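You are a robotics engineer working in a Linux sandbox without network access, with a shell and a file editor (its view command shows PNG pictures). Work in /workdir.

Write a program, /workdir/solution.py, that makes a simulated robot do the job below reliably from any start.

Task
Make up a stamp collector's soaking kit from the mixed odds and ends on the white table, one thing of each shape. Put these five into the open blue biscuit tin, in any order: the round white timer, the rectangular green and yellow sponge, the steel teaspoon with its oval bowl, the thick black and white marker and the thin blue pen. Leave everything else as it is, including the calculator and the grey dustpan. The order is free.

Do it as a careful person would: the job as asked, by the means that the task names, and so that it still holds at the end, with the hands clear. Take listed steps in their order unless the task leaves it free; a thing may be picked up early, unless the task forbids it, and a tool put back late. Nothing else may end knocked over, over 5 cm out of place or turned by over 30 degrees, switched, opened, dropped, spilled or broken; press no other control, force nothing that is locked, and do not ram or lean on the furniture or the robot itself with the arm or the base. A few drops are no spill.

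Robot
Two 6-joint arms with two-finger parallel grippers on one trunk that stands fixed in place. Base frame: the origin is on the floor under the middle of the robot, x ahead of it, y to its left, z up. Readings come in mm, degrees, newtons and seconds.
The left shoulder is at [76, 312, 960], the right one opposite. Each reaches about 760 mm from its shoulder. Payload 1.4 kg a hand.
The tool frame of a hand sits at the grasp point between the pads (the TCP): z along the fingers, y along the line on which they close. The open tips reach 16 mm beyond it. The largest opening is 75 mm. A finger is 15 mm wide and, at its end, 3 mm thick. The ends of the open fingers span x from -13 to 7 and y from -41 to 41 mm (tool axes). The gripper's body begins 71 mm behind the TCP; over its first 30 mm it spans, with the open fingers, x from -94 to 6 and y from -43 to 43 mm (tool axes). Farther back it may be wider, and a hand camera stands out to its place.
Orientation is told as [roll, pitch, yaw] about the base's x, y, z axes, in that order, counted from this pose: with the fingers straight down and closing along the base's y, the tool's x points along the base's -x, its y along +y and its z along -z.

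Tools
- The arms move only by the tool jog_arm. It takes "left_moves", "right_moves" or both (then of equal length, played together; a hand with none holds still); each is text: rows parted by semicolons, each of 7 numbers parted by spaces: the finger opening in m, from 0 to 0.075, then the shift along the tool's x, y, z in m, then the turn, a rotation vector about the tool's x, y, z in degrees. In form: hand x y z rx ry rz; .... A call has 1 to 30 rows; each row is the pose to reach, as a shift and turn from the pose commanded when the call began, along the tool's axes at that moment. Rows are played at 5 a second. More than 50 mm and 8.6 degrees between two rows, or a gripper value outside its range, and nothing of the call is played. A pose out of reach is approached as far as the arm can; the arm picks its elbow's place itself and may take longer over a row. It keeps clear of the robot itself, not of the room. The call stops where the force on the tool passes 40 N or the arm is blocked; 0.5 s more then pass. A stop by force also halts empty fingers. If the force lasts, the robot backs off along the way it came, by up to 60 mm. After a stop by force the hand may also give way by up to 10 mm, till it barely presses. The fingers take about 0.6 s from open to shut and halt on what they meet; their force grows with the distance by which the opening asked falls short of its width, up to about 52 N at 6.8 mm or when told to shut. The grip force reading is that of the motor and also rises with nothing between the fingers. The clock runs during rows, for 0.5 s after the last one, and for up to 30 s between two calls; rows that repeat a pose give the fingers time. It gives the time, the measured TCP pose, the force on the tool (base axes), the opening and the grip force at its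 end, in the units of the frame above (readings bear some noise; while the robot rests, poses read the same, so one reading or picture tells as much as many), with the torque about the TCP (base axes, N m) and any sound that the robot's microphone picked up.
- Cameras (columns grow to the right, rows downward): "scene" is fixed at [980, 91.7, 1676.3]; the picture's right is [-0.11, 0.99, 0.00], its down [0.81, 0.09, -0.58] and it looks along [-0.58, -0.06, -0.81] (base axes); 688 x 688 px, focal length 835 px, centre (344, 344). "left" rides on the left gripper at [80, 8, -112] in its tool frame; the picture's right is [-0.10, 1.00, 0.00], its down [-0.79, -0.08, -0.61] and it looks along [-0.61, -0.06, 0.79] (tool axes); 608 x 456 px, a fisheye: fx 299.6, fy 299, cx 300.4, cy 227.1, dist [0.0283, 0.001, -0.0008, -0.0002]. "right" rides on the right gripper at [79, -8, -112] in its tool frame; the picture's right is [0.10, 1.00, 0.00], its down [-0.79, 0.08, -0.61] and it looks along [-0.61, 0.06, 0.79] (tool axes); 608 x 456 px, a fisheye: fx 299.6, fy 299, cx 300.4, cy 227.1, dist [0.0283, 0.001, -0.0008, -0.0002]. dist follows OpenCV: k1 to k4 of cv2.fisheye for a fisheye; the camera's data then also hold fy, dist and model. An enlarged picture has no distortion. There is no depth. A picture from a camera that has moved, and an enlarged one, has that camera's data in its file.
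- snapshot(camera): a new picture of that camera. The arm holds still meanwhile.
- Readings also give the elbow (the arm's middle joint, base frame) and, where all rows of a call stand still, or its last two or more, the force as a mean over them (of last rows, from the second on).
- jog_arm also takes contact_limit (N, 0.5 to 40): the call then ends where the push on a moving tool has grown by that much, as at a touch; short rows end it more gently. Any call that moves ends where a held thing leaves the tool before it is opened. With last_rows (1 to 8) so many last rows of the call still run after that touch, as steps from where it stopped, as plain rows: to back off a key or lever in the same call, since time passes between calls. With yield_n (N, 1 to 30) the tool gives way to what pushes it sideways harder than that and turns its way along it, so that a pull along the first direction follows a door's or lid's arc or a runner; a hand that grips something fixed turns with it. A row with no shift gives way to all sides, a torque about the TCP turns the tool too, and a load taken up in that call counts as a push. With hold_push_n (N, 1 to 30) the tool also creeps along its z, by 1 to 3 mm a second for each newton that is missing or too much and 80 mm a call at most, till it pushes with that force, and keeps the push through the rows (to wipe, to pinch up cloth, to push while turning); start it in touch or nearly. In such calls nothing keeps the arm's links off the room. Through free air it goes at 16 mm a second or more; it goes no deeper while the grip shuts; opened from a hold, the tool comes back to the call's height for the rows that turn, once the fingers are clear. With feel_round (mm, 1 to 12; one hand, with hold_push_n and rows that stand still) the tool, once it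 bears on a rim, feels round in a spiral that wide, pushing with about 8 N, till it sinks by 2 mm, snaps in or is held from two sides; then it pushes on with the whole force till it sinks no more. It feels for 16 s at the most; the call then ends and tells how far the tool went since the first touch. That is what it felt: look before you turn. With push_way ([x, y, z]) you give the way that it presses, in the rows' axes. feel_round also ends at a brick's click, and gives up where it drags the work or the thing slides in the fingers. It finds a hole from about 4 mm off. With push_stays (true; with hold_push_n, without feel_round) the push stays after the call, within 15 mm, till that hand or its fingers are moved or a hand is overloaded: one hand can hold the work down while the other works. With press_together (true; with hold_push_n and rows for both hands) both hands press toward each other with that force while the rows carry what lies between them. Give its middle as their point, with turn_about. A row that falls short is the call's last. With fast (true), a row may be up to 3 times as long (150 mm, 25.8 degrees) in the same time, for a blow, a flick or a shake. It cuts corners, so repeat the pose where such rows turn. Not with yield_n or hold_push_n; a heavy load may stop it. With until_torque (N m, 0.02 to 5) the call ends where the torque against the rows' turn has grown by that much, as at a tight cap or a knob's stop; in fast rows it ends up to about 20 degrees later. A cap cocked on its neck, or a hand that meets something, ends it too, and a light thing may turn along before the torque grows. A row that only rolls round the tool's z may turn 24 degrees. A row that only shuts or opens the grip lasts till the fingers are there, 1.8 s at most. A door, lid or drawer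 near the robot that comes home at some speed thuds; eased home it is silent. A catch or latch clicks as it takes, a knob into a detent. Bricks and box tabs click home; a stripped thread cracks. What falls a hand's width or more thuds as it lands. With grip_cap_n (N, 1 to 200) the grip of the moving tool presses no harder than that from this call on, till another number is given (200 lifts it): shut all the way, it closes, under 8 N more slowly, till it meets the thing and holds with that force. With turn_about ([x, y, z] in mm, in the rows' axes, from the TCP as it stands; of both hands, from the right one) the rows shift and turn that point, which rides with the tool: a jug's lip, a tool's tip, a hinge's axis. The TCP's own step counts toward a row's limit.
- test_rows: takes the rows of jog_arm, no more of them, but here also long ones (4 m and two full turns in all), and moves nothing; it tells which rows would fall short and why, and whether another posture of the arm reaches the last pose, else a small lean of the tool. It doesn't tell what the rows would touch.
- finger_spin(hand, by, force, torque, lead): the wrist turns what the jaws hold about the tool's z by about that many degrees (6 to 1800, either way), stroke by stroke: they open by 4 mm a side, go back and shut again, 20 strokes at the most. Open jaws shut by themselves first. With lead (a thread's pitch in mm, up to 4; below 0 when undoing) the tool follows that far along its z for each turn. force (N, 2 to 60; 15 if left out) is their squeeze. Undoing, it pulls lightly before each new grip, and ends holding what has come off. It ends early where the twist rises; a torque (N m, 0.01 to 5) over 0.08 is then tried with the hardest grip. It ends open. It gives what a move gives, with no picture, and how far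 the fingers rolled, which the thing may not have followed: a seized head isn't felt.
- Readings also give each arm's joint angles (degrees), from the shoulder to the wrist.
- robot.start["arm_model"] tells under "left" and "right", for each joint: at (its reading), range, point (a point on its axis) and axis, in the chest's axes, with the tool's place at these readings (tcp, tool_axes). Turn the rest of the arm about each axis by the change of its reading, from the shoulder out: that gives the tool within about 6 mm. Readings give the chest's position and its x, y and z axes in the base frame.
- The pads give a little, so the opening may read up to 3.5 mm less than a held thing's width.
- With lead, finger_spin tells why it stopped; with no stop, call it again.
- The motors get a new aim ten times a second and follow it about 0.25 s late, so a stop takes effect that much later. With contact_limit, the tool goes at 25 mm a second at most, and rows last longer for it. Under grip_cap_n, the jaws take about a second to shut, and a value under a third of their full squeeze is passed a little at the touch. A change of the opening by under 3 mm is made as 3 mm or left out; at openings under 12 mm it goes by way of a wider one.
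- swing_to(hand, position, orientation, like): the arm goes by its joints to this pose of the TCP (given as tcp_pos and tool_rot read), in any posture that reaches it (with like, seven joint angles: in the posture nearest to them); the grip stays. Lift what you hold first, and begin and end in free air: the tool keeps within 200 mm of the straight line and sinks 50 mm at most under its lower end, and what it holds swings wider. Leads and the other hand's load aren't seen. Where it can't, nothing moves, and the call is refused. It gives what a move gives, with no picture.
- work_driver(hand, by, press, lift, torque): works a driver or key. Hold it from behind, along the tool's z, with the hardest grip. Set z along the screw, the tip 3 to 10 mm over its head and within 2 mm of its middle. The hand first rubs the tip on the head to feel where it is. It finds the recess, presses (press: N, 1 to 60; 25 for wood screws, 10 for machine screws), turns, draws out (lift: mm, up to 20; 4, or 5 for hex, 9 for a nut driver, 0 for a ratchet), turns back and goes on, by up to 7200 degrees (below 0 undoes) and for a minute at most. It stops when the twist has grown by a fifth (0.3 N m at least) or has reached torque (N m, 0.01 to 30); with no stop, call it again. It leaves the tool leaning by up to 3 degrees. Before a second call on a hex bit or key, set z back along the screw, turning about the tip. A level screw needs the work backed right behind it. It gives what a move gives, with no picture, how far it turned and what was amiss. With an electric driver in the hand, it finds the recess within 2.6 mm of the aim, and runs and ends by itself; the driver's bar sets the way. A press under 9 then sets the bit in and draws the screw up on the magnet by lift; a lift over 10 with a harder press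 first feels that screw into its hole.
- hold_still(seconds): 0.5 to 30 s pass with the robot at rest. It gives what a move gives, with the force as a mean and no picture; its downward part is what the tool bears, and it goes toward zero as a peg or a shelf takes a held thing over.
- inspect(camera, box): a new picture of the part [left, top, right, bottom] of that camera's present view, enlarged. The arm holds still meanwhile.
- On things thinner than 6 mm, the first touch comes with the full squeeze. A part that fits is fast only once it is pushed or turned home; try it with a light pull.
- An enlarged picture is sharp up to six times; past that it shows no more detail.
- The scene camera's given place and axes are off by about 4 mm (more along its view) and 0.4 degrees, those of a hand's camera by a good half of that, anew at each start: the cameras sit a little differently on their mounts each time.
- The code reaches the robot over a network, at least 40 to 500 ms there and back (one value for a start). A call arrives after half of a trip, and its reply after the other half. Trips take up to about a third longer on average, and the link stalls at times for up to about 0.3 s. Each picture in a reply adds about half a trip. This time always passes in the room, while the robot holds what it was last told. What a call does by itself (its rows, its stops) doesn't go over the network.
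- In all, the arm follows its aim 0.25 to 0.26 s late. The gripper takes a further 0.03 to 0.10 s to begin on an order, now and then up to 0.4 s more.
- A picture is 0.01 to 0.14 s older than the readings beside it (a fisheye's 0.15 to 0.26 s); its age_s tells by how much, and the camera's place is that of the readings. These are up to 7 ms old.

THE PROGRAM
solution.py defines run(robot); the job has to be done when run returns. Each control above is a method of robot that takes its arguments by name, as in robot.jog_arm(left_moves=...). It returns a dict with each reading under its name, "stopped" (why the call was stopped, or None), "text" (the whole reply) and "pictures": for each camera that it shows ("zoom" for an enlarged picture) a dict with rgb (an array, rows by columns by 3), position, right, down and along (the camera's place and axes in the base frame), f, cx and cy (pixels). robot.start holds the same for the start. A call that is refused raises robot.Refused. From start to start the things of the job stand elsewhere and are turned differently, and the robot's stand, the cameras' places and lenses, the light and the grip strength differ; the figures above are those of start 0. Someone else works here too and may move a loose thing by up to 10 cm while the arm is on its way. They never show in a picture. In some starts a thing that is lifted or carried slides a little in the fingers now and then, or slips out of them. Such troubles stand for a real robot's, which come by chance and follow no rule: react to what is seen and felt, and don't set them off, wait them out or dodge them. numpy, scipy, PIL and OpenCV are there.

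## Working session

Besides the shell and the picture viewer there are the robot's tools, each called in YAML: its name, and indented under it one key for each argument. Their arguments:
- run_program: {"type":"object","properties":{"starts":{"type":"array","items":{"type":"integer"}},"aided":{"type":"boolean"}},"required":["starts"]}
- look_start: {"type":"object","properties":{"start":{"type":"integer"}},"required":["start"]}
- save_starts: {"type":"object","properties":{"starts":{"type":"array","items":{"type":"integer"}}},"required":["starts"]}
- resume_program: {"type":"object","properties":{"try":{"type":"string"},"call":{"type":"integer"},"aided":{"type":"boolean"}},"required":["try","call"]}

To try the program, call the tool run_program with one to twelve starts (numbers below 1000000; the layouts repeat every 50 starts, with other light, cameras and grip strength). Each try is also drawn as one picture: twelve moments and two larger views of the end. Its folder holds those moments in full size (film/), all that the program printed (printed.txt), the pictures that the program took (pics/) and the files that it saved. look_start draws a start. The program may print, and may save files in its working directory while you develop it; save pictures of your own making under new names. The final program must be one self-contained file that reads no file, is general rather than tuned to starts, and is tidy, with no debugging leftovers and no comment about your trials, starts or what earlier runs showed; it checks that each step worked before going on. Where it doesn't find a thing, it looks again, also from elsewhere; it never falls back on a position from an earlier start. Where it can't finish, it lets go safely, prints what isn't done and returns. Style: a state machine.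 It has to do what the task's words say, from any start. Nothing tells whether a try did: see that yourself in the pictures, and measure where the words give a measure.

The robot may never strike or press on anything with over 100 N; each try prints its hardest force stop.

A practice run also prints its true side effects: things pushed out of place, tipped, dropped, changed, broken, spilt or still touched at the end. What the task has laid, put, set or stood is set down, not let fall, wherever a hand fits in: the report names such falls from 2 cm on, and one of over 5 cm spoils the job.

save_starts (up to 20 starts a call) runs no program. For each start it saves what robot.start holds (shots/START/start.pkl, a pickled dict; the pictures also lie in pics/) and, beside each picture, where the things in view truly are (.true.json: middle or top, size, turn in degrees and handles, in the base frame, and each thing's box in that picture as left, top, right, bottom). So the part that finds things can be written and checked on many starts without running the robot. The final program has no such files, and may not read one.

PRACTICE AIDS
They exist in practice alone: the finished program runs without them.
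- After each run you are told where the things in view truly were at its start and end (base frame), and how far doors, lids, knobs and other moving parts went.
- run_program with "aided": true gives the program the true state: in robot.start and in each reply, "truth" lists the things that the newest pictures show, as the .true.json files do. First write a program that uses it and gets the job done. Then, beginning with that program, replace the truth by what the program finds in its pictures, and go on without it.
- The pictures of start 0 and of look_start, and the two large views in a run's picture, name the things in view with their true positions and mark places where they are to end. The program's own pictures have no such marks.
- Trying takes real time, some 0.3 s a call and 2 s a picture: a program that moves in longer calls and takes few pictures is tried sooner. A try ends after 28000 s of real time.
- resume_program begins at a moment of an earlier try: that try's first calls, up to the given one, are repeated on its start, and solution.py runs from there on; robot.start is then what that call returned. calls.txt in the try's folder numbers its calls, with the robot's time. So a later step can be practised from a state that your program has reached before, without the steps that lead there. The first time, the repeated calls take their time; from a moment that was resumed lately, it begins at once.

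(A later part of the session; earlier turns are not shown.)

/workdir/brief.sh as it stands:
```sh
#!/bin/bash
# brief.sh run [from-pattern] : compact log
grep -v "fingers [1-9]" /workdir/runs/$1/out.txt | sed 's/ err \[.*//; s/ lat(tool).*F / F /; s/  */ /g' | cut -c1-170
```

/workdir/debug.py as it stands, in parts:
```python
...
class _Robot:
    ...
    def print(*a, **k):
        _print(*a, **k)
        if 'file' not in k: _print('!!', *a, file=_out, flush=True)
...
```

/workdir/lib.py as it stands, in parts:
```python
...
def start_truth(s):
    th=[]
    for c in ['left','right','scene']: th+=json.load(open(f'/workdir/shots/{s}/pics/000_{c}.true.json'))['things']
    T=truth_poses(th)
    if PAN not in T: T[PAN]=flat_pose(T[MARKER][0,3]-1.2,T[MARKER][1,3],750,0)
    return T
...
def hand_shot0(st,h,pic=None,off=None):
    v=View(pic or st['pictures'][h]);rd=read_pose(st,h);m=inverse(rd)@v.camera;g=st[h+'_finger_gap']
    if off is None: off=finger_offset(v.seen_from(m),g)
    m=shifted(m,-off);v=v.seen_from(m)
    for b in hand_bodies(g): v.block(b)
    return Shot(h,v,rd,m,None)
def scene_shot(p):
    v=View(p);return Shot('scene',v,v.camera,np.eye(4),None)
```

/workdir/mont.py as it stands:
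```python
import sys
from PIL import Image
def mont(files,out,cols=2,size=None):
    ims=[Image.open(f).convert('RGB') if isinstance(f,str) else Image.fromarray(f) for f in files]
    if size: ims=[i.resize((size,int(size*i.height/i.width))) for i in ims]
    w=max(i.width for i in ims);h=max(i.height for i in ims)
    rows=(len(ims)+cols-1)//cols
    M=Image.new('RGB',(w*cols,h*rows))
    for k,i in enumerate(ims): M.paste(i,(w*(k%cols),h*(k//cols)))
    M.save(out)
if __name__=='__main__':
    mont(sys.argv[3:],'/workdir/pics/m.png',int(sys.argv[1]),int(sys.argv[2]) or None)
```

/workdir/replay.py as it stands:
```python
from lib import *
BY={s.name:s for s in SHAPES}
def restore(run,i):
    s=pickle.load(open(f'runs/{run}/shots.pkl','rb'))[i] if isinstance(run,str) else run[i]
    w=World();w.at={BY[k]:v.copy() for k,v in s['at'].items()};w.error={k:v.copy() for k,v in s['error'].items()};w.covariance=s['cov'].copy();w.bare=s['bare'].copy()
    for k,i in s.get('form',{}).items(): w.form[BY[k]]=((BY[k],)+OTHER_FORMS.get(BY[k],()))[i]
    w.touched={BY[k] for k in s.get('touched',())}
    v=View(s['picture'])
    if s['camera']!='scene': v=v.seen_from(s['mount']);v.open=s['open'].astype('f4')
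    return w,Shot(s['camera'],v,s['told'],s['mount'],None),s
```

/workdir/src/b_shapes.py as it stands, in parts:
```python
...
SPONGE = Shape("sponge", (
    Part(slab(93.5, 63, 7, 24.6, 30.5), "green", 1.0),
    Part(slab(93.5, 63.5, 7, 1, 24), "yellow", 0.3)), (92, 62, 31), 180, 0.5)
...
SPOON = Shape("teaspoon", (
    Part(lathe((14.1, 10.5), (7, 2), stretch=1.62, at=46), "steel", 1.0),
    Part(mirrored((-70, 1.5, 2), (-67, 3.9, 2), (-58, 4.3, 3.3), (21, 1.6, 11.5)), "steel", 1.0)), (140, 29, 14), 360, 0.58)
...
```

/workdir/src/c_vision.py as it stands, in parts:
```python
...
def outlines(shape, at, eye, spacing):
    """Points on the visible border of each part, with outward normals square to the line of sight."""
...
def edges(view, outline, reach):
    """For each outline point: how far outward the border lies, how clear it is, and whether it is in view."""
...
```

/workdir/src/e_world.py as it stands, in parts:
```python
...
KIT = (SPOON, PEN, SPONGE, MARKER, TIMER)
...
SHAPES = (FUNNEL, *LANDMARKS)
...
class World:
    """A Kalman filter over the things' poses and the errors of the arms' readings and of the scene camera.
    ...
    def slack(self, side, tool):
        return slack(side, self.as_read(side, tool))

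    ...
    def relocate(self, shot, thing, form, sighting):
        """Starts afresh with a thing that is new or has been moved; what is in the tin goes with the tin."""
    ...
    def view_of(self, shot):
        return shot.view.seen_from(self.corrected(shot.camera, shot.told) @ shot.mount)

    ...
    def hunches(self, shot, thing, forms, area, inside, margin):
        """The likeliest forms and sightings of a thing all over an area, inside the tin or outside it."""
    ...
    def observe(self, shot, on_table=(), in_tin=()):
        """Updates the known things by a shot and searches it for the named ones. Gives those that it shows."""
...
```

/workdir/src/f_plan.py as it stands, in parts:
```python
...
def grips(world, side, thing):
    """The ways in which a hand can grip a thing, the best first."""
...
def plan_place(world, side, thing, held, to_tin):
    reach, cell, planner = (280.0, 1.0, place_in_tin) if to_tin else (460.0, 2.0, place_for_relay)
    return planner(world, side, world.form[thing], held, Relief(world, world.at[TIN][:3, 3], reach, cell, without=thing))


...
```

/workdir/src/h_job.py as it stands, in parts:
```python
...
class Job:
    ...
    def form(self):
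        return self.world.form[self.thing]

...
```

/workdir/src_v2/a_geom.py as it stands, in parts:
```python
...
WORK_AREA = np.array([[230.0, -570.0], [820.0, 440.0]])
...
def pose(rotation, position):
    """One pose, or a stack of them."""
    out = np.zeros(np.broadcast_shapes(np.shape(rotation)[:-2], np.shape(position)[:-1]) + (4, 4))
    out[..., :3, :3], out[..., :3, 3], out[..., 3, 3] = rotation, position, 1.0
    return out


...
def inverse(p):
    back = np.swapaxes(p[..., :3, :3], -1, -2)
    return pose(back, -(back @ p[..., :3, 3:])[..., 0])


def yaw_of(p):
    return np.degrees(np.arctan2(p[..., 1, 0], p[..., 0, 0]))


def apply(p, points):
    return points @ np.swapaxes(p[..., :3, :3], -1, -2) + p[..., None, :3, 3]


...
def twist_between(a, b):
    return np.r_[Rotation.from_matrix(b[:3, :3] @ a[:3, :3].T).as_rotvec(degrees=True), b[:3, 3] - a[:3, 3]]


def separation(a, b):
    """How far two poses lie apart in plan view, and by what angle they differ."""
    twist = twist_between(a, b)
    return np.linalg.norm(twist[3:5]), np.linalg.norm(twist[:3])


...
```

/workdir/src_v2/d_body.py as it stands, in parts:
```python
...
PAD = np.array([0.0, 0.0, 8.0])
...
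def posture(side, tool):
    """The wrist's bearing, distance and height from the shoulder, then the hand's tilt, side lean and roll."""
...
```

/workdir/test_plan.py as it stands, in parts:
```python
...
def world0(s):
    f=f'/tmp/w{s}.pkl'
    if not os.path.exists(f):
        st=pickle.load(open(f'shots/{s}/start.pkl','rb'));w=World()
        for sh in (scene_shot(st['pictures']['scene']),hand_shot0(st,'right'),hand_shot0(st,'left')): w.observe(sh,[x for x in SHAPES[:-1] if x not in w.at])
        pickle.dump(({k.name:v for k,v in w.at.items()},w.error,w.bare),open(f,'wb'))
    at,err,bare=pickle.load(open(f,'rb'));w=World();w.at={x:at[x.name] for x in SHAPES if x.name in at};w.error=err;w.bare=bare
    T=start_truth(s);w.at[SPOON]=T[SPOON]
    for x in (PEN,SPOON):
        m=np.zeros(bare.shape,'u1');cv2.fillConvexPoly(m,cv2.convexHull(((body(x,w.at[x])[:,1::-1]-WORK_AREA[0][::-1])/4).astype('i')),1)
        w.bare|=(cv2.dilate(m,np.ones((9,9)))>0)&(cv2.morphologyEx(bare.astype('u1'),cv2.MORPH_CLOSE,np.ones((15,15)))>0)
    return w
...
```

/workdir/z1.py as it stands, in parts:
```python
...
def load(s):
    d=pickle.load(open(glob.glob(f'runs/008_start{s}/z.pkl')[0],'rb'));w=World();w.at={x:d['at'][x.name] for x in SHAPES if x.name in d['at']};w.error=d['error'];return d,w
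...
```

View /workdir/pics/m.png

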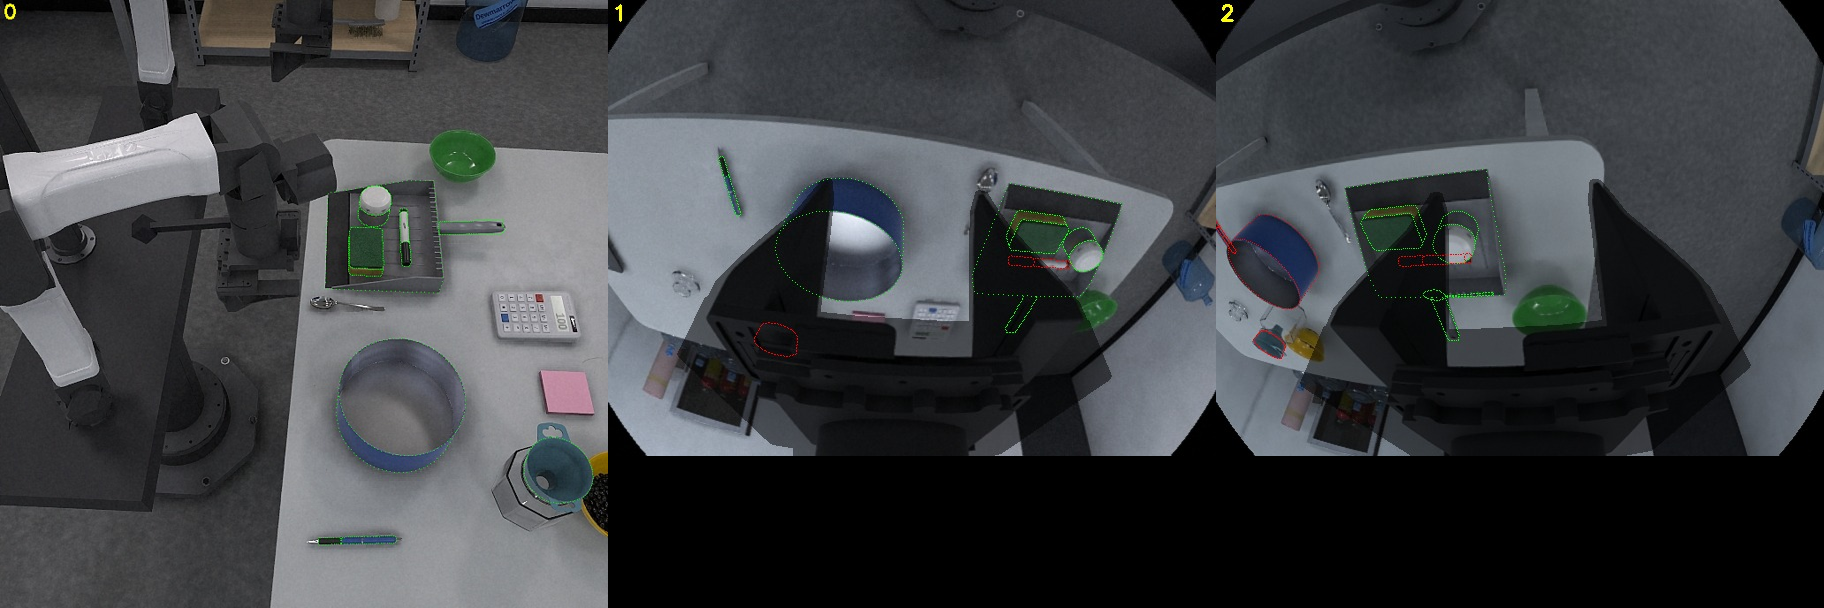

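```bash
cd /workdir && cat > test_spoon.py <<'EOF'
from lib import *
def bowl(view,form,g):
    o=[o for o in outlines(form,g.pose,view.eye,3.0) if o.part.points is form.parts[0].points]
    return edges(view,o[0],2.5)[2].mean() if o else 0
for s in map(int,sys.argv[1:]):
    st=pickle.load(open(f'shots/{s}/start.pkl','rb'));T=start_truth(s);w=World()
    shots=[scene_shot(st['pictures']['scene']),hand_shot0(st,'right'),hand_shot0(st,'left')]
    w.search=lambda shot,thing,area,inside,w=w: next((w.relocate(shot,thing,f,g) or True for f,g in w.hunches(shot,thing,(thing,),area,inside,0)),False)
    for sh in shots: w.observe(sh,[x for x in SHAPES[:-1] if x not in w.at])
    o=f'{s:2d} {T[SPOON][:2,3].round()}'
    for sh in shots:
        o+=f' || {sh.camera}'
        for f,g in w.hunches(sh,SPOON,(SPOON,),WORK_AREA,False,-.2)[:3]:
            d,a=separation(g.pose,T[SPOON])
            o+=f' {"TRUE" if d<25 and a<25 else "FLIP" if d<45 else "F"+str(g.pose[:2,3].round().astype(int))} {g.match:.2f}/{g.shown:.1f}/{bowl(w.view_of(sh),f,g):.1f}'
    print(o,flush=True)
EOF
(python3 test_spoon.py $(seq 0 14) > /tmp/a.txt &  python3 test_spoon.py $(seq 15 29) > /tmp/b.txt; wait); cat /tmp/a.txt /tmp/b.txt
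```

```text
 0 [418. -23.] || scene TRUE 0.64/1.0/1.0 F[617 274] 0.44/1.0/1.0 F[617 184] 0.41/1.0/1.0 || right TRUE 0.63/0.8/1.0 || left
 1 [ 426. -134.] || scene TRUE 0.65/1.0/1.0 F[699 108] 0.41/1.0/1.0 F[698 175] 0.39/1.0/1.0 || right TRUE 0.80/1.0/1.0 || left
 2 [ 350. -142.] || scene TRUE 0.48/1.0/1.0 F[ 575 -341] 0.46/0.9/1.0 F[639 164] 0.41/0.8/1.0 || right TRUE 0.80/1.0/1.0 F[523  47] 0.42/0.8/0.5 || left F[351 140] 0.44/1.0/1.0
 3 [379. -77.] || scene TRUE 0.59/1.0/1.0 F[706 164] 0.45/1.0/1.0 F[772 162] 0.44/1.0/1.0 || right TRUE 0.75/1.0/1.0 || left F[311 132] 0.40/1.0/1.0
 4 [ 395. -206.] || scene TRUE 0.53/1.0/1.0 F[ 728 -415] 0.38/1.0/1.0 || right TRUE 0.83/1.0/1.0 F[ 291 -520] 0.47/1.0/1.0 F[ 291 -509] 0.47/1.0/1.0 || left
 5 [463. -66.] || scene F[697  82] 0.46/1.0/1.0 TRUE 0.44/1.0/1.0 F[698  60] 0.41/1.0/1.0 || right TRUE 0.69/1.0/1.0 || left
 6 [ 372. -230.] || scene TRUE 0.63/1.0/1.0 TRUE 0.60/1.0/1.0 F[644 153] 0.41/1.0/1.0 || right TRUE 0.70/1.0/1.0 TRUE 0.69/1.0/1.0 || left
 7 [ 468. -155.] || scene TRUE 0.64/1.0/1.0 || right TRUE 0.82/1.0/1.0 || left F[401  47] 0.40/1.0/1.0
 8 [ 470. -165.] || scene TRUE 0.83/0.9/1.0 F[714 129] 0.47/1.0/1.0 F[714 160] 0.42/1.0/1.0 || right TRUE 0.72/1.0/1.0 || left F[349 228] 0.44/1.0/1.0 F[340  84] 0.44/1.0/1.0 F[345 165] 0.43/1.0/1.0
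 9 [519. -69.] || scene F[592 284] 0.48/0.9/1.0 F[529 114] 0.51/0.6/1.0 F[529 152] 0.48/0.7/1.0 || right TRUE 0.83/1.0/1.0 F[ 325 -527] 0.41/1.0/1.0 || left
10 [381.  -2.] || scene TRUE 0.61/1.0/1.0 F[661 132] 0.42/1.0/1.0 || right TRUE 0.64/1.0/1.0 || left
11 [449. -42.] || scene TRUE 0.63/1.0/1.0 F[694 140] 0.53/1.0/1.0 F[684 132] 0.46/1.0/1.0 || right || left TRUE 0.54/1.0/1.0 F[657 163] 0.46/0.8/1.0 F[403  11] 0.46/1.0/1.0
12 [ 389. -222.] || scene TRUE 0.63/1.0/1.0 TRUE 0.63/1.0/1.0 F[ 781 -101] 0.45/1.0/1.0 || right TRUE 0.69/1.0/1.0 TRUE 0.68/1.0/1.0 || left F[352 143] 0.39/1.0/1.0
13 [ 417. -210.] || scene TRUE 0.67/1.0/1.0 F[679  55] 0.45/1.0/1.0 F[679 166] 0.44/1.0/1.0 || right TRUE 0.63/1.0/1.0 || left F[346 134] 0.38/1.0/1.0
14 [ 466. -265.] || scene TRUE 0.53/0.6/1.0 F[ 801 -387] 0.41/1.0/1.0 F[523  78] 0.73/0.3/1.0 || right TRUE 0.75/0.7/0.7 F[ 383 -508] 0.44/1.0/1.0 F[ 385 -440] 0.43/1.0/1.0 || left
15 [387. -96.] || scene TRUE 0.55/1.0/1.0 F[621 156] 0.41/1.0/1.0 F[621 177] 0.39/1.0/1.0 || right TRUE 0.61/1.0/1.0 || left TRUE 0.70/1.0/1.0
16 [368. -42.] || scene TRUE 0.73/1.0/1.0 F[725 105] 0.41/1.0/1.0 F[725 105] 0.41/1.0/1.0 || right TRUE 0.77/1.0/1.0 || left
17 [ 410. -189.] || scene TRUE 0.64/0.8/1.0 || right TRUE 0.70/1.0/1.0 || left
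18 [358. -85.] || scene TRUE 0.78/0.8/1.0 F[551 104] 0.51/1.0/1.0 F[549 127] 0.40/1.0/1.0 || right TRUE 0.67/1.0/1.0 || left
19 [ 419. -231.] || scene TRUE 0.59/1.0/1.0 TRUE 0.59/1.0/1.0 F[791 138] 0.52/1.0/1.0 || right TRUE 0.57/1.0/1.0 || left F[359 108] 0.46/1.0/1.0 F[368 243] 0.44/1.0/1.0
20 [469. -99.] || scene TRUE 0.82/1.0/1.0 F[804 177] 0.52/1.0/1.0 F[740 174] 0.45/1.0/1.0 || right TRUE 0.65/1.0/1.0 || left
21 [ 393. -175.] || scene F[597 159] 0.45/1.0/1.0 F[594  69] 0.42/1.0/1.0 F[595  97] 0.38/1.0/1.0 || right TRUE 0.68/1.0/1.0 || left
22 [ 396. -155.] || scene TRUE 0.72/1.0/1.0 F[719 146] 0.49/1.0/1.0 F[651 133] 0.45/1.0/1.0 || right TRUE 0.63/0.8/0.5 || left F[351 192] 0.41/1.0/1.0 F[349 115] 0.39/1.0/1.0
23 [ 452. -242.] || scene TRUE 0.59/1.0/1.0 TRUE 0.58/1.0/1.0 F[690 125] 0.44/1.0/1.0 || right TRUE 0.67/0.8/1.0 || left
24 [ 403. -236.] || scene TRUE 0.71/0.8/1.0 TRUE 0.71/0.8/1.0 F[465  62] 0.58/0.6/1.0 || right TRUE 0.86/1.0/1.0 TRUE 0.86/1.0/1.0 || left
25 [ 360. -161.] || scene TRUE 0.68/1.0/1.0 F[742 195] 0.48/1.0/1.0 F[671 184] 0.40/1.0/1.0 || right TRUE 0.72/1.0/1.0 || left
26 [ 354. -150.] || scene || right TRUE 0.67/1.0/1.0 || left
27 [433. -88.] || scene F[444 221] 0.52/0.7/1.0 F[444 118] 0.67/0.5/1.0 F[ 663 -326] 0.39/0.7/0.7 || right TRUE 0.65/1.0/1.0 || left F[352 228] 0.44/1.0/1.0 F[351 203] 0.42/1.0/1.0 F[353 240] 0.41/1.0/1.0
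28 [338. -99.] || scene TRUE 0.76/1.0/1.0 || right TRUE 0.82/1.0/1.0 || left
29 [ 417. -271.] || scene F[480  69] 0.52/0.6/1.0 TRUE 0.71/0.4/1.0 F[480  51] 0.42/0.6/1.0 || right TRUE 0.77/1.0/1.0 || left F[517   2] 0.42/0.9/1.0
```

```bash
cd /workdir && ./brief.sh 013_start5 | sed -n 1,58p | cut -c1-150; cat > /tmp/r5.py <<'EOF'
from replay import *
S=pickle.load(open('runs/013_start5/shots.pkl','rb'))
w,sh,s=restore(S,18)
print(s['held'],{k.name:v[:3,3].round() for k,v in w.at.items()})
for name,held in (('measured',s['held']),):
    p=plan_place(w,'left',SPONGE,held,False);print(name,p.cost)
w0,_,s0=restore(S,15)
gs=grips(w0,'left',SPONGE)
for g in gs[:4]:
    p=plan_place(w0,'left',SPONGE,g.held,False);print(g.cost,g.held[:3].round(2).tolist(),p.cost,p.at[:3,3] if p.at is not None else None,yaw_of(p.at),w0.slack('left',p.tool),posture('left',p.tool))
im=np.dstack([cv2.resize(w.bare.astype('u1')*90,None,fx=4,fy=4)]*3)
for x in w.at:
    for part in w.form[x].parts: cv2.polylines(im,[cv2.convexHull(((apply(w.at[x],part.points)[:,1::-1]-WORK_AREA[0][::-1])/1).astype('i'))],True,(0,255,0))
cv2.imwrite('pics/m.png',im)
EOF
python3 /tmp/r5.py 2>&1 || PYTHONPATH=. python3 /tmp/r5.py
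```

```text
[0] SURVEY teaspoon
 reloc jar with funnel [ 775. -326. 750.] was None 0.60/1.0 
 reloc biscuit tin [ 683. -130. 753.] was None 0.81/1.0 
 reloc sponge [573. 79. 751.] was None 0.98/1.0 
 reloc timer [594. 182. 750.] was None 0.98/1.0 
 reloc marker [656. 121. 750.] was None 0.88/1.0 
 reloc pen [ 532. -446. 750.] was None 0.93/1.0 
 reloc dustpan [658. 118. 750.] was None 0.62/1.0 
 look#0 scene +jar 0.60/1.0 +bisc0.81/1.0 +spon0.99/1.0 +time0.98/1.0 +mark0.88/1.0 +pen0.93/1.0 +dust0.62/1.0
 reloc teaspoon [466. -71. 749.] was None 0.77/1.0 zoom
 look#1 right +bisc0.96/0.7 +spon0.98/0.2 +time0.99/0.6 +pen0.86/1.0 +dust0.93/0.3 +teas0.77/1.0
 look#2 left 
[1] CHOOSE teaspoon
 grip teaspoon right cost 0.7 TIN xyz [458. -72. 766.] post [ 37. -17. -21.] slack 177 bank 0 open 34
[1] APPROACH teaspoon
 look#3 right +bisc0.95/0.6 -spon0.80/0.6 +time0.80/0.8 +dust0.90/0.6 +teas0.62/1.0
[4] AIM teaspoon
 lower 4/0 2/2 -> left -0.1 F [-2.6, -2.3, 1.0]
 look#4 right +bisc0.93/0.6 -spon0.80/0.9 +time0.90/0.8 +dust0.87/0.5 +teas0.47/1.0
[7] GRIP teaspoon
 lower 8/9 3/5 2/4 6/4 1/4 0/4 -> left 1.3 F [-4.3, -1.9, 9.1]
 fingers 0.0 -> 5.1 force 33.1 moved [3.6 3.3 0.3]
 held [ 0. 1.4 -0.1 2.9 -0. 0.3] match 0.94 shown 0.47 n 3 gap 5.0
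 look#5 right +bisc0.95/0.5 -spon0.67/1.0 +time0.81/0.8 +dust0.73/0.7
[17] CARRY teaspoon
 held [0. 0. 0. 0. 0. 0.] match 0.20 shown 0.88 n 24 gap 5.0
 look#6 right +bisc0.77/0.6 +mark0.84/0.8 +dust0.63/0.5
 place cost 2.9 fall 2 [ -6. -34. 0.] xyz [ 680. -167. 773.] post [42. -9. 8.] slack 19
[21] SET_DOWN teaspoon
 lower 23/16 14/16 10/16 13/16 14/16 16/12 6/6 3/4 2/4 4/4 1/4 0/4 -> left -1.0 F [-13.8, -3.6, 4.4]
[37] VERIFY teaspoon
 look#7 right +bisc0.76/0.7 +mark0.84/0.9 +dust0.63/0.5 -teas0.41/0.6
 look#8 scene +bisc0.73/1.0 +spon0.99/1.0 +time0.98/1.0 +mark0.87/1.0 +pen0.91/1.0 +dust0.62/1.0 +teas0.69/0.9
[39] CHOOSE teaspoon
 grip pen right cost 1.4 TIN xyz [ 526. -440. 765.] post [ 17. -43. -66.] slack 96 bank 0 open 34
[39] APPROACH pen
 look#9 right +pen0.61/1.0
[43] AIM pen
 lower 4/0 1/3 -1/2 2/3 -> left 0.8 F [-6.9, 0.6, 1.2]
 look#10 right +pen0.61/1.0
[48] GRIP pen
 lower 7/8 8/6 3/4 0/4 0/4 -> left 2.6 F [-3.2, -0.5, 3.6]
 fingers 0.0 -> 8.9 force 39.6 moved [-2.4 -0.7 -0.2]
 held [-0.3 1.3 -0.2 0.3 -0.1 1.1] match 0.73 shown 0.51 n 3 gap 8.9
 look#11 right 
[57] CARRY pen
 held [ -0.9 14.4 -0.5 20.6 -0.5 -20.2] match 0.69 shown 0.76 n 24 gap 8.9
 look#12 right +bisc0.92/0.5 +mark0.59/0.8 +dust0.63/0.5 -teas0.23/0.4
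 held [ 0.8 -0.1 0.3 0.2 0.2 -0.2] match 0.70 shown 0.77 n 3 gap 8.9
 look#13 right +bisc0.92/0.5 -spon0.46/0.3 +time0.87/0.4
 place cost 5.0 fall 15 [-14. -10. 0.] xyz [ 687. -140. 791.] post [62. 1. 0.] slack 66
[64] SET_DOWN pen
 lower 12/16 -0/16 14/16 23/16 10/14 9/10 4/6 6/4 6/4 -> left -1.1 F [-1.4, -0.6, 1.7]
[77] VERIFY pen
 reloc pen [ 683. -144. 755.] was [ 667. -146. 754.] 0.98/0.3 
 look#14 right +bisc0.92/0.6 +mark0.62/0.6 -dust0.20/0.2 -teas0.18/0.6 +pen1.00/0.4
[78] CHOOSE pen
 grip sponge left cost 1.3 RELAY xyz [569. 79. 779.] post [ 14. -25. -68.] slack 17 bank 4 open 75
[[ 0.9 -0.  -0.4  6.4]
 [-0.  -1.   0.   0.2]
 [-0.4 -0.  -0.9 31. ]
 [ 0.   0.   0.   1. ]] {'jar with funnel': array([ 773., -327.,  750.]), 'biscuit tin': array([ 680., -131.,  750.]), 'timer': array([587., 181., 752.]), 'marker': array([648., 122., 751.]), 'dustpan': array([648., 122., 747.]), 'teaspoon': array([ 685., -168.,  754.]), 'pen': array([ 681., -143.,  755.])}
measured inf
1.3496120051749085 [[0.88, -0.0, -0.47, 7.78], [-0.0, -1.0, 0.0, -0.0], [-0.47, 0.0, -0.88, 22.63]] 8.16802009611821 [ 476. -138.  750.] 132.0 3.4563489469967976 [-46.4 561.  -18.7  28.   -0.8  -1.4]
1.7535440361816619 [[0.93, -0.0, -0.37, 6.12], [-0.0, -1.0, 0.0, 0.0], [-0.37, 0.0, -0.93, 23.14]] inf [ 452. -320.  750.] -108.0 -238.4755074462645 [-59.1 749.5 -15.4 -14.9  16.4 133.3]
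1.7897361165458339 [[0.83, -0.0, -0.56, 9.35], [-0.0, -1.0, 0.0, -0.0], [-0.56, 0.0, -0.83, 21.85]] 3.71664202749988 [ 488. -138.  750.] 144.0 19.035885163421767 [-46.7 552.3 -24.   33.5   6.    8.9]
1.801274323107698 [[0.88, -0.0, -0.47, -15.18], [-0.0, -1.0, 0.0, 0.0], [-0.47, 0.0, -0.88, 34.84]] 3.8383795714110964 [ 488. -138.  750.] 144.0 19.473944413363824 [-46.9 544.4 -18.7  27.6   5.1   9.6]
```

View /workdir/pics/m.png

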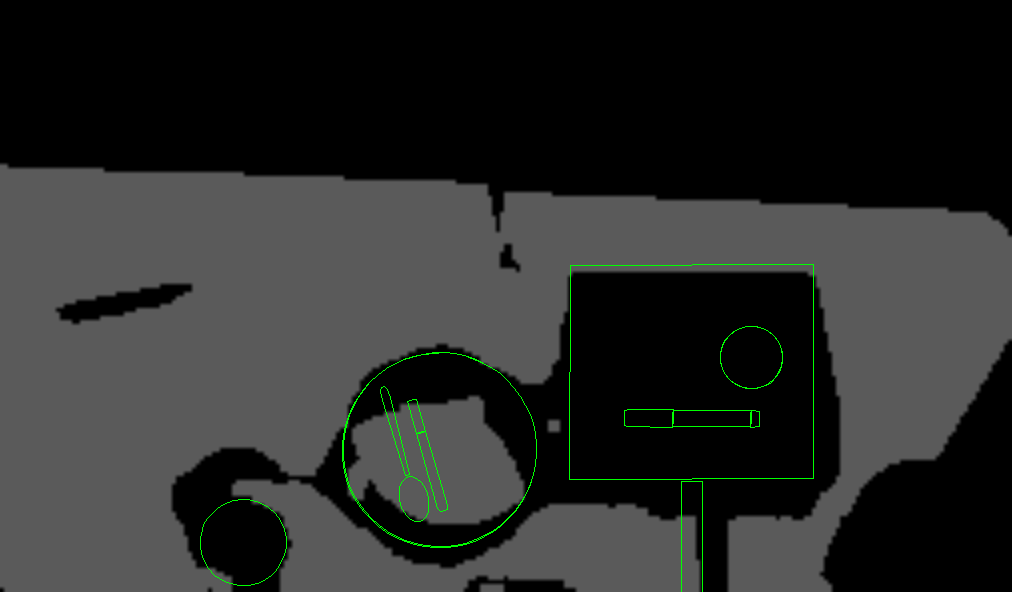

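```bash
cd /workdir && for r in 013_start9 013_start20 013_start64 013_start69 013_start5; do echo == $r; grep -n "GRIP timer" runs/$r/out.txt | tail -1 | cut -d: -f1 | { read n; tail -n +$((n-7)) runs/$r/out.txt | sed 's/ err \[[^]]*\]//; s/  */ /g' | cut -c1-200 | grep -v "fingers 75\|^\[" | head -16; }; done
```

```text
== 013_start9
 grip timer right cost 0.6 TIN xyz [484. -31. 772.] post [40. 0. 0.] slack 159 bank 0 open 75
 look#46 right +bisc0.93/0.8 +time0.89/1.0 +dust0.75/0.9 TRUE tin [668.0, -100.0, 792.0]
 lower -1/0 4/8 7/6 4/4 6/4 -> left -1.2 lat(tool) [ 0.6 0.2 -0.5] rot [ 0.1 0.3 -0. ] F [-4.1, -2.9, 1.4]
 look#47 right +bisc0.92/0.7 +time0.91/1.0 +dust0.75/0.8 TRUE tin [668.0, -100.0, 792.0]
 lower 15/16 15/16 15/14 8/8 6/5 3/4 2/3 3/2 -> left -2.3 lat(tool) [ 0.2 0.9 -0.2] rot [-0.1 0. 0. ] F [-1.1, -1.0, 2.4]
 fingers 0.0 -> 61.2 force 27.4 moved [ 0.5 -0.1 0. ]
 held [0. 0. 0. 0. 0. 0.] match 0.66 shown 0.65 n 24 gap 61.2
 look#48 right +bisc0.92/0.8 +dust0.98/0.3 TRUE tin [668.0, -100.0, 792.0]
 held [ 0.3 17.8 -0.4 22.4 -0.2 -18. ] match 0.80 shown 0.63 n 24 gap 61.2
 look#49 right +bisc0.74/0.6 +spon0.96/0.5 +mark0.94/0.7 -pen0.88/0.2 +dust0.57/0.6 -teas0.16/0.8 TRUE tin [668.0, -100.0, 792.0]
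 held [0. 0. 0. 0. 0. 0.] match 0.67 shown 0.65 n 24 gap 61.2
 look#50 right +bisc0.89/0.3 +spon0.75/0.4 +mark0.96/0.3 -teas0.00/0.0 TRUE tin [668.0, -100.0, 792.0]
 place cost 2.1 fall 2 [-6. 34. 33.] xyz [666. -63. 818.] post [57. 10. 6.] slack 66
 lower -1/16 8/16 20/16 6/8 6/6 7/4 3/4 5/4 -> left -6.2 lat(tool) [-0. 0.6 0. ] rot [0. 0.1 0.1] F [-3.0, -0.8, 0.3]
 look#51 right +bisc0.87/0.4 -time0.47/0.8 -teas0.00/0.0 -time*0.29/0.9 -mark0.18/0.7 TRUE tin [668.0, -100.0, 792.0]
 look#52 scene +bisc0.84/1.0 +spon0.56/0.5 +time0.95/1.0 +mark0.94/0.7 +pen0.97/0.8 +dust0.61/1.0 -teas0.43/0.8 -time*0.46/1.0 TRUE tin [668.0, -100.0, 792.0]
== 013_start20
 grip timer right cost 1.0 TIN xyz [485. -32. 771.] post [46. 0. -0.] slack 160 bank 0 open 75
 look#48 right +bisc0.97/0.8 +time0.89/0.9 +dust0.70/0.8 TRUE tin [703.0, -89.0, 792.0]
 lower 9/0 5/4 -2/3 1/4 -> left 3.6 lat(tool) [-0.8 -0.4 0.8] rot [ 0. -0.7 -0.1] F [0.9, 0.7, 0.6]
 look#49 right +bisc0.96/0.8 +time0.91/1.0 +dust0.74/0.8 TRUE tin [703.0, -89.0, 792.0]
 lower 10/16 17/16 15/16 11/10 8/6 6/4 2/2 -> left -0.6 lat(tool) [-0.4 0. 0.4] rot [ 0.2 0.1 -0.1] F [-0.5, 0.0, 1.4]
 fingers 0.0 -> 61.0 force 23.4 moved [2.7 1. 1.6]
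 held [0. 0. 0. 0. 0. 0.] match 0.60 shown 0.68 n 24 gap 61.0
 look#50 right +bisc0.96/0.9 +dust0.96/0.4 TRUE tin [703.0, -89.0, 792.0]
 held [ -0.2 16.9 0.3 24. 0. -15.8] match 0.85 shown 0.65 n 24 gap 61.0
 look#51 right +bisc0.80/0.7 -mark0.38/0.4 -dust0.51/0.7 -teas0.16/0.5 TRUE tin [703.0, -89.0, 792.0]
 held [ 0.1 -1.7 -0.1 -4.3 -0.2 3.4] match 0.75 shown 0.63 n 24 gap 61.0
 look#52 right +bisc0.95/0.3 +spon0.70/0.3 +mark0.83/0.3 -dust0.54/0.3 TRUE tin [703.0, -89.0, 792.0]
 place cost 2.1 fall 3 [ 6. 34. 32.] xyz [709. -60. 818.] post [61. -3. -3.] slack 23
 lower -29/0 30/16 9/16 15/16 13/13 8/8 5/5 2/4 5/4 7/4 -> left -6.4 lat(tool) [ 0.6 -0.3 -1.1] rot [-0. 0.4 -0.1] F [-7.2, -2.7, 0.4]
 look#53 right +bisc0.86/0.4 +time0.60/0.7 -dust0.50/0.3 -teas0.12/0.3 -mark0.25/0.5 -pen0.17/0.6 TRUE tin [701.0, -87.0, 792.0]
 look#54 right +bisc0.96/0.7 +time0.94/0.4 +dust0.83/0.9 -spon0.33/0.6 -spon*0.13/1.0 -time*0.58/1.0 -mark0.32/1.0 -pen0.18/0.8 -teas0.55/1.0 TRUE tin [701.0, -87.0, 792.0]
== 013_start64
 grip timer right cost 0.6 TIN xyz [472. -63. 772.] post [40. 0. 0.] slack 175 bank 0 open 75
 look#44 right +bisc0.86/0.9 +time0.89/1.0 +dust0.69/0.8 TRUE tin [650.0, -124.0, 792.0]
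 lower 10/9 6/5 4/4 3/3 -> left -0.4 lat(tool) [-0.1 -0.8 0.1] rot [-0.2 -0.1 0.1] F [2.3, 1.4, 1.1]
 look#45 right +bisc0.87/0.8 +time0.87/1.0 +dust0.68/0.7 TRUE tin [650.0, -124.0, 792.0]
 lower 14/16 17/16 14/13 8/8 4/4 4/4 3/3 -> left -0.4 lat(tool) [-0. 0.3 0. ] rot [ 0. -0.3 -0.1] F [-0.8, -0.3, 1.9]
 fingers 0.0 -> 61.0 force 26.0 moved [-0.5 -0.3 -0.4]
 held [0. 0. 0. 0. 0. 0.] match 0.59 shown 0.62 n 24 gap 61.0
 look#46 right +bisc0.90/0.8 +dust0.99/0.4 TRUE tin [650.0, -124.0, 792.0]
 held [ 0.1 27.8 -0.1 40.1 -0.4 -30.8] match 0.83 shown 0.69 n 24 gap 61.0
 look#47 right +bisc0.78/0.5 +spon1.00/0.4 +mark0.91/0.6 -pen0.48/0.4 +dust0.52/0.5 -teas0.31/0.7 TRUE tin [650.0, -124.0, 792.0]
 held [-0.1 0.8 0.2 -0.2 -0. 0.6] match 0.81 shown 0.70 n 3 gap 61.0
 look#48 right +bisc1.00/0.3 +dust0.48/0.5 TRUE tin [650.0, -124.0, 792.0]
 place cost 1.8 fall 0 [-6. 30. 32.] xyz [660. -97. 829.] post [ 68. -17. -7.] slack 101
 lower -14/0 17/16 11/16 14/16 18/16 10/10 6/6 3/4 2/4 5/4 7/4 -> left -8.7 lat(tool) [ 0.4 -1. -0.9] rot [ 0.2 0.4 -0.2] F [-1.4, -0.1, 0.4]
 look#49 right +bisc0.98/0.3 -time0.44/0.7 +dust0.57/0.4 -time*0.64/0.7 TRUE tin [654.0, -123.0, 792.0]
 look#50 scene -bisc0.73/1.0 +spon0.45/0.8 -time0.43/1.0 +mark0.56/0.9 +pen0.61/0.9 -dust0.69/0.9 -teas0.11/0.9 -time*0.56/1.0 TRUE tin [654.0, -123.0, 792.0]
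== 013_start69
 grip timer right cost 0.4 TIN xyz [447. -56. 772.] post [34. 0. 0.] slack 172 bank 0 open 75
 look#40 right +bisc0.90/0.8 +time0.85/1.0 +dust0.72/0.7 TRUE tin [638.0, -125.0, 792.0]
 lower 1/0 5/9 6/7 4/4 6/4 2/2 -> left -0.5 lat(tool) [-0. 0.2 0. ] rot [-0.1 0.1 0. ] F [0.2, 0.5, 1.2]
 look#41 right +bisc0.90/0.7 +time0.87/1.0 +dust0.66/0.7 TRUE tin [638.0, -125.0, 792.0]
 lower 17/16 16/16 10/12 9/8 2/4 4/4 5/4 -> left -1.4 lat(tool) [ 1.9 0.7 -1.3] rot [-0.2 0.6 -0. ] F [-0.8, 0.2, 2.5]
 fingers 0.0 -> 61.0 force 25.5 moved [ 0.8 0.2 -0.4]
 held [0. 0. 0. 0. 0. 0.] match 0.69 shown 0.61 n 24 gap 61.0
 look#42 right +bisc0.90/0.8 TRUE tin [638.0, -125.0, 792.0]
 held [-0.1 0.1 0.1 -3.9 -0.1 2. ] match 0.71 shown 0.62 n 3 gap 61.0
 look#43 right +bisc0.74/0.4 +spon1.00/0.6 +mark0.87/0.8 -pen0.76/0.8 +dust0.63/0.4 -teas0.35/0.7 TRUE tin [638.0, -125.0, 792.0]
 place cost 1.4 fall 0 [ 2. 26. 33.] xyz [ 619. -103. 809.] post [34. -2. -2.] slack 40
 lower 25/0 -5/4 5/6 -0/4 -6/4 -> left 15.4 lat(tool) [-2.5 -0.4 1.7] rot [-0.1 -0.8 0.1] F [-6.2, -2.5, -1.0]
 reloc pen [ 630. -143. 760.] was [ 628. -150. 769.] 0.85/0.7 
 look#44 right +bisc0.78/0.6 +spon0.95/0.4 +time0.74/0.9 +mark0.96/0.8 +pen0.85/0.7 +dust0.59/0.3 -teas0.36/0.7 TRUE tin [638.0, -125.0, 792.0]
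 look#45 right +bisc0.89/0.8 +time0.92/0.4 +dust0.80/0.8 -spon0.33/0.7 -spon*0.13/1.0 -spon*0.14/1.0 -time*0.61/1.0 -mark0.48/1.0 -pen0.23/1.0 -teas0.48/0.8 TRUE tin [638.0, -125.0, 792.0]
 look#46 scene +bisc0.84/1.0 +spon0.87/0.4 +time0.86/1.0 +mark0.86/0.3 +pen0.85/0.2 +dust0.53/0.9 -teas0.42/0.7 -time*0.48/0.9 TRUE tin [638.0, -125.0, 792.0]
== 013_start5
 grip timer right cost 1.0 TIN xyz [463. -80. 771.] post [46. 0. 0.] slack 153 bank 0 open 75
 look#50 right +bisc0.94/0.9 +time0.87/0.9 +dust0.78/0.9 TRUE tin [682.0, -125.0, 792.0]
 lower 9/10 7/7 6/4 2/4 0/2 2/2 -> left -0.4 lat(tool) [-0.3 -0.1 0.3] rot [-0.1 -0.2 0.2] F [-0.1, 0.0, 2.0]
 look#51 right +bisc0.92/0.8 +time0.91/1.0 +dust0.72/0.8 TRUE tin [682.0, -125.0, 792.0]
 lower 17/16 17/16 12/12 6/7 6/5 4/4 4/2 -> left -1.9 lat(tool) [ 0.8 -0.5 -0.8] rot [0.2 0.2 0.1] F [0.4, 0.6, 2.9]
 fingers 0.0 -> 61.0 force 24.5 moved [-0. 0.4 -0.1]
 held [0. 0. 0. 0. 0. 0.] match 0.64 shown 0.64 n 24 gap 61.0
 look#52 right +bisc0.92/0.7 +dust0.91/0.4 TRUE tin [682.0, -125.0, 792.0]
 held [0. 0. 0. 0. 0. 0.] match 0.67 shown 0.64 n 24 gap 61.0
 look#53 right +bisc0.87/0.5 +spon0.86/0.5 +mark0.84/0.5 +pen0.77/0.7 +dust0.51/0.4 -teas0.10/0.6 TRUE tin [682.0, -125.0, 792.0]
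 place cost 1.9 fall 2 [ 2. 30. 31.] xyz [ 668. -101. 809.] post [46. -1. -3.] slack 26
 lower 26/0 1/4 -0/4 -1/4 -1/5 3/5 1/4 4/4 6/4 4/4 -2/3 2/4 0/2 -0/2 0/2 -> left -5.2 lat(tool) [-1.3 0. 1.4] rot [ 0.2 -0.4 0.1] F [4.4, 0.7, 0.5]
 look#54 right +bisc0.81/0.7 -time0.26/0.8 +mark0.81/0.5 +pen0.53/0.4 +dust0.39/0.5 -teas0.10/0.6 -time*0.37/0.8 TRUE tin [681.0, -124.0, 792.0]
 look#55 scene +bisc0.76/1.0 +spon0.73/0.7 +time0.78/1.0 +mark0.69/0.8 +pen0.73/1.0 +dust0.57/1.0 -teas0.14/1.0 -time*0.42/1.0 TRUE tin [681.0, -124.0, 792.0]
 look#56 right +bisc0.96/0.7 -time0.36/1.0 +dust0.79/0.9 -spon0.30/0.6 -spon*0.14/1.0 -time*0.54/1.0 -mark0.38/1.0 -pen0.20/0.8 -teas0.40/1.0 TRUE tin [681.0, -124.0, 792.0]
 look#57 scene +bisc0.82/1.0 +spon0.95/0.7 +time0.88/1.0 +mark0.72/0.8 +pen0.75/1.0 +dust0.62/1.0 -teas0.49/1.0 -spon*0.13/0.8 -time*0.42/1.0 TRUE tin [681.0, -124.0, 792.0]
```

```bash
cd /workdir && python3 mont.py 3 608 runs/013_start9/look048.jpg runs/013_start9/look049.jpg runs/013_start9/look050.jpg runs/013_start64/look046.jpg runs/013_start64/look047.jpg runs/013_start64/look048.jpg
```

```text
(no output)
```

View /workdir/pics/m.png

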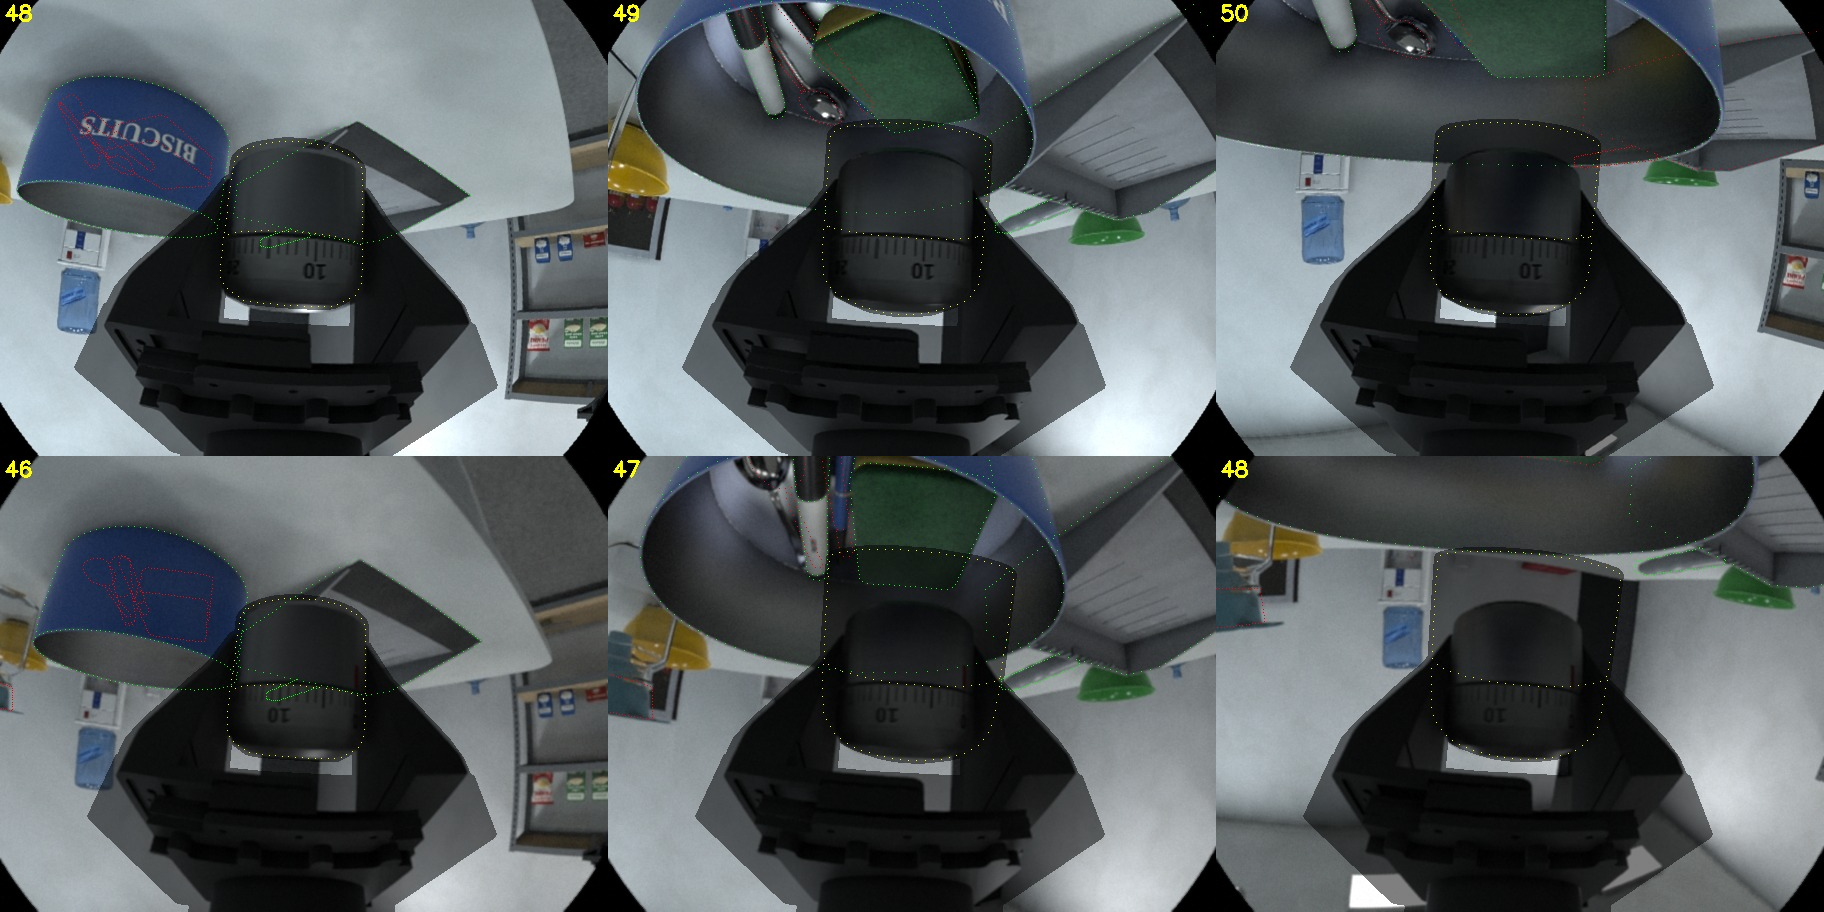

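```bash
cd /workdir && cat > test_held.py <<'EOF'
from replay import *
import os
FORMS={s.name:s for s in KIT}
out=[]
for run in sorted(os.listdir('runs')):
    if run[:3]<'008' or not os.path.exists(f'runs/{run}/shots.pkl'): continue
    S=pickle.load(open(f'runs/{run}/shots.pkl','rb'))
    for i in range(1,len(S)):
        a,b=S[i-1],S[i]
        if a.get('load') and b.get('load')==a['load'] and a['camera']==b['camera']:
            d=twist_between(a['held'],b['held'])
            pad=lambda h:(inverse(h)@np.r_[PAD,1])[:3]
            if np.linalg.norm(d[3:])>8 or np.linalg.norm(d[:3])>6:
                print(run,i,a['load'],d,'pad moved in thing',pad(b['held'])-pad(a['held']),'gap',a['gap'],b['gap']);out.append((run,i))
ims=[]
for run,i in out:
    im=np.hstack([cv2.imread(f'runs/{run}/look{k:03d}.jpg')[40:340,184:424] for k in (i-1,i)])
    cv2.putText(im,f'{run} {i}',(4,16),0,.55,(0,255,255),2);ims.append(im)
while len(ims)%4: ims.append(ims[0]*0)
cv2.imwrite('pics/m.png',np.vstack([np.hstack(ims[i:i+4]) for i in range(0,len(ims),4)]))
EOF
python3 test_held.py
```

```text
010_start20 41 timer [ -0.3  22.2   0.5  31.   -0.2 -21.5] pad moved in thing [25.6  0.5 19.6] gap 61.2 61.0
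010_start20 42 timer [ 0.1 -1.4 -0.2 -6.7  0.   5.8] pad moved in thing [-7.2 -0.2 -4.5] gap 61.0 61.0
010_start20 55 marker [ 0.1  6.1  0.5  6.1 -0.2  0.7] pad moved in thing [3.1 0.3 4.5] gap 16.0 16.0
010_start5 11 pen [ -0.5   6.8  -0.2   9.2  -0.3 -10. ] pad moved in thing [-11.8  -0.    3.3] gap 8.9 8.9
010_start7 26 marker [-0.1 -5.4  0.6 -3.7 -0.3  8.7] pad moved in thing [-4.1  0.7  5.8] gap 16.2 16.2
013_start11 28 teaspoon [  0.6 -16.2  -3.3  -6.    0.1  11.4] pad moved in thing [3.7 1.6 3.9] gap 6.6 6.6
013_start20 51 timer [ -0.2  16.9   0.3  24.    0.  -15.8] pad moved in thing [20.5  0.2 13.5] gap 61.0 61.0
013_start5 12 pen [ -0.9  14.4  -0.5  20.6  -0.5 -20.2] pad moved in thing [-25.    0.1   8.1] gap 8.9 8.9
013_start5 34 marker [-0.1 -4.6  0.2 -3.7  0.1  8.9] pad moved in thing [-4.4  0.2  6.4] gap 16.5 16.5
013_start64 15 pen [-0.1  1.4 -0.1  4.9 -0.2 -6.9] pad moved in thing [ 7.7  0.2 -2.9] gap 8.7 8.7
013_start64 31 marker [ 0.1 -5.4  0.6 -4.9  0.1 10.7] pad moved in thing [-5.8  0.   7.6] gap 16.9 16.9
013_start64 47 timer [  0.1  27.8  -0.1  40.1  -0.4 -30.8] pad moved in thing [36.4  0.3 23.7] gap 61.0 61.0
013_start9 49 timer [  0.3  17.8  -0.4  22.4  -0.2 -18. ] pad moved in thing [22.3  0.   8.6] gap 61.2 61.2
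```

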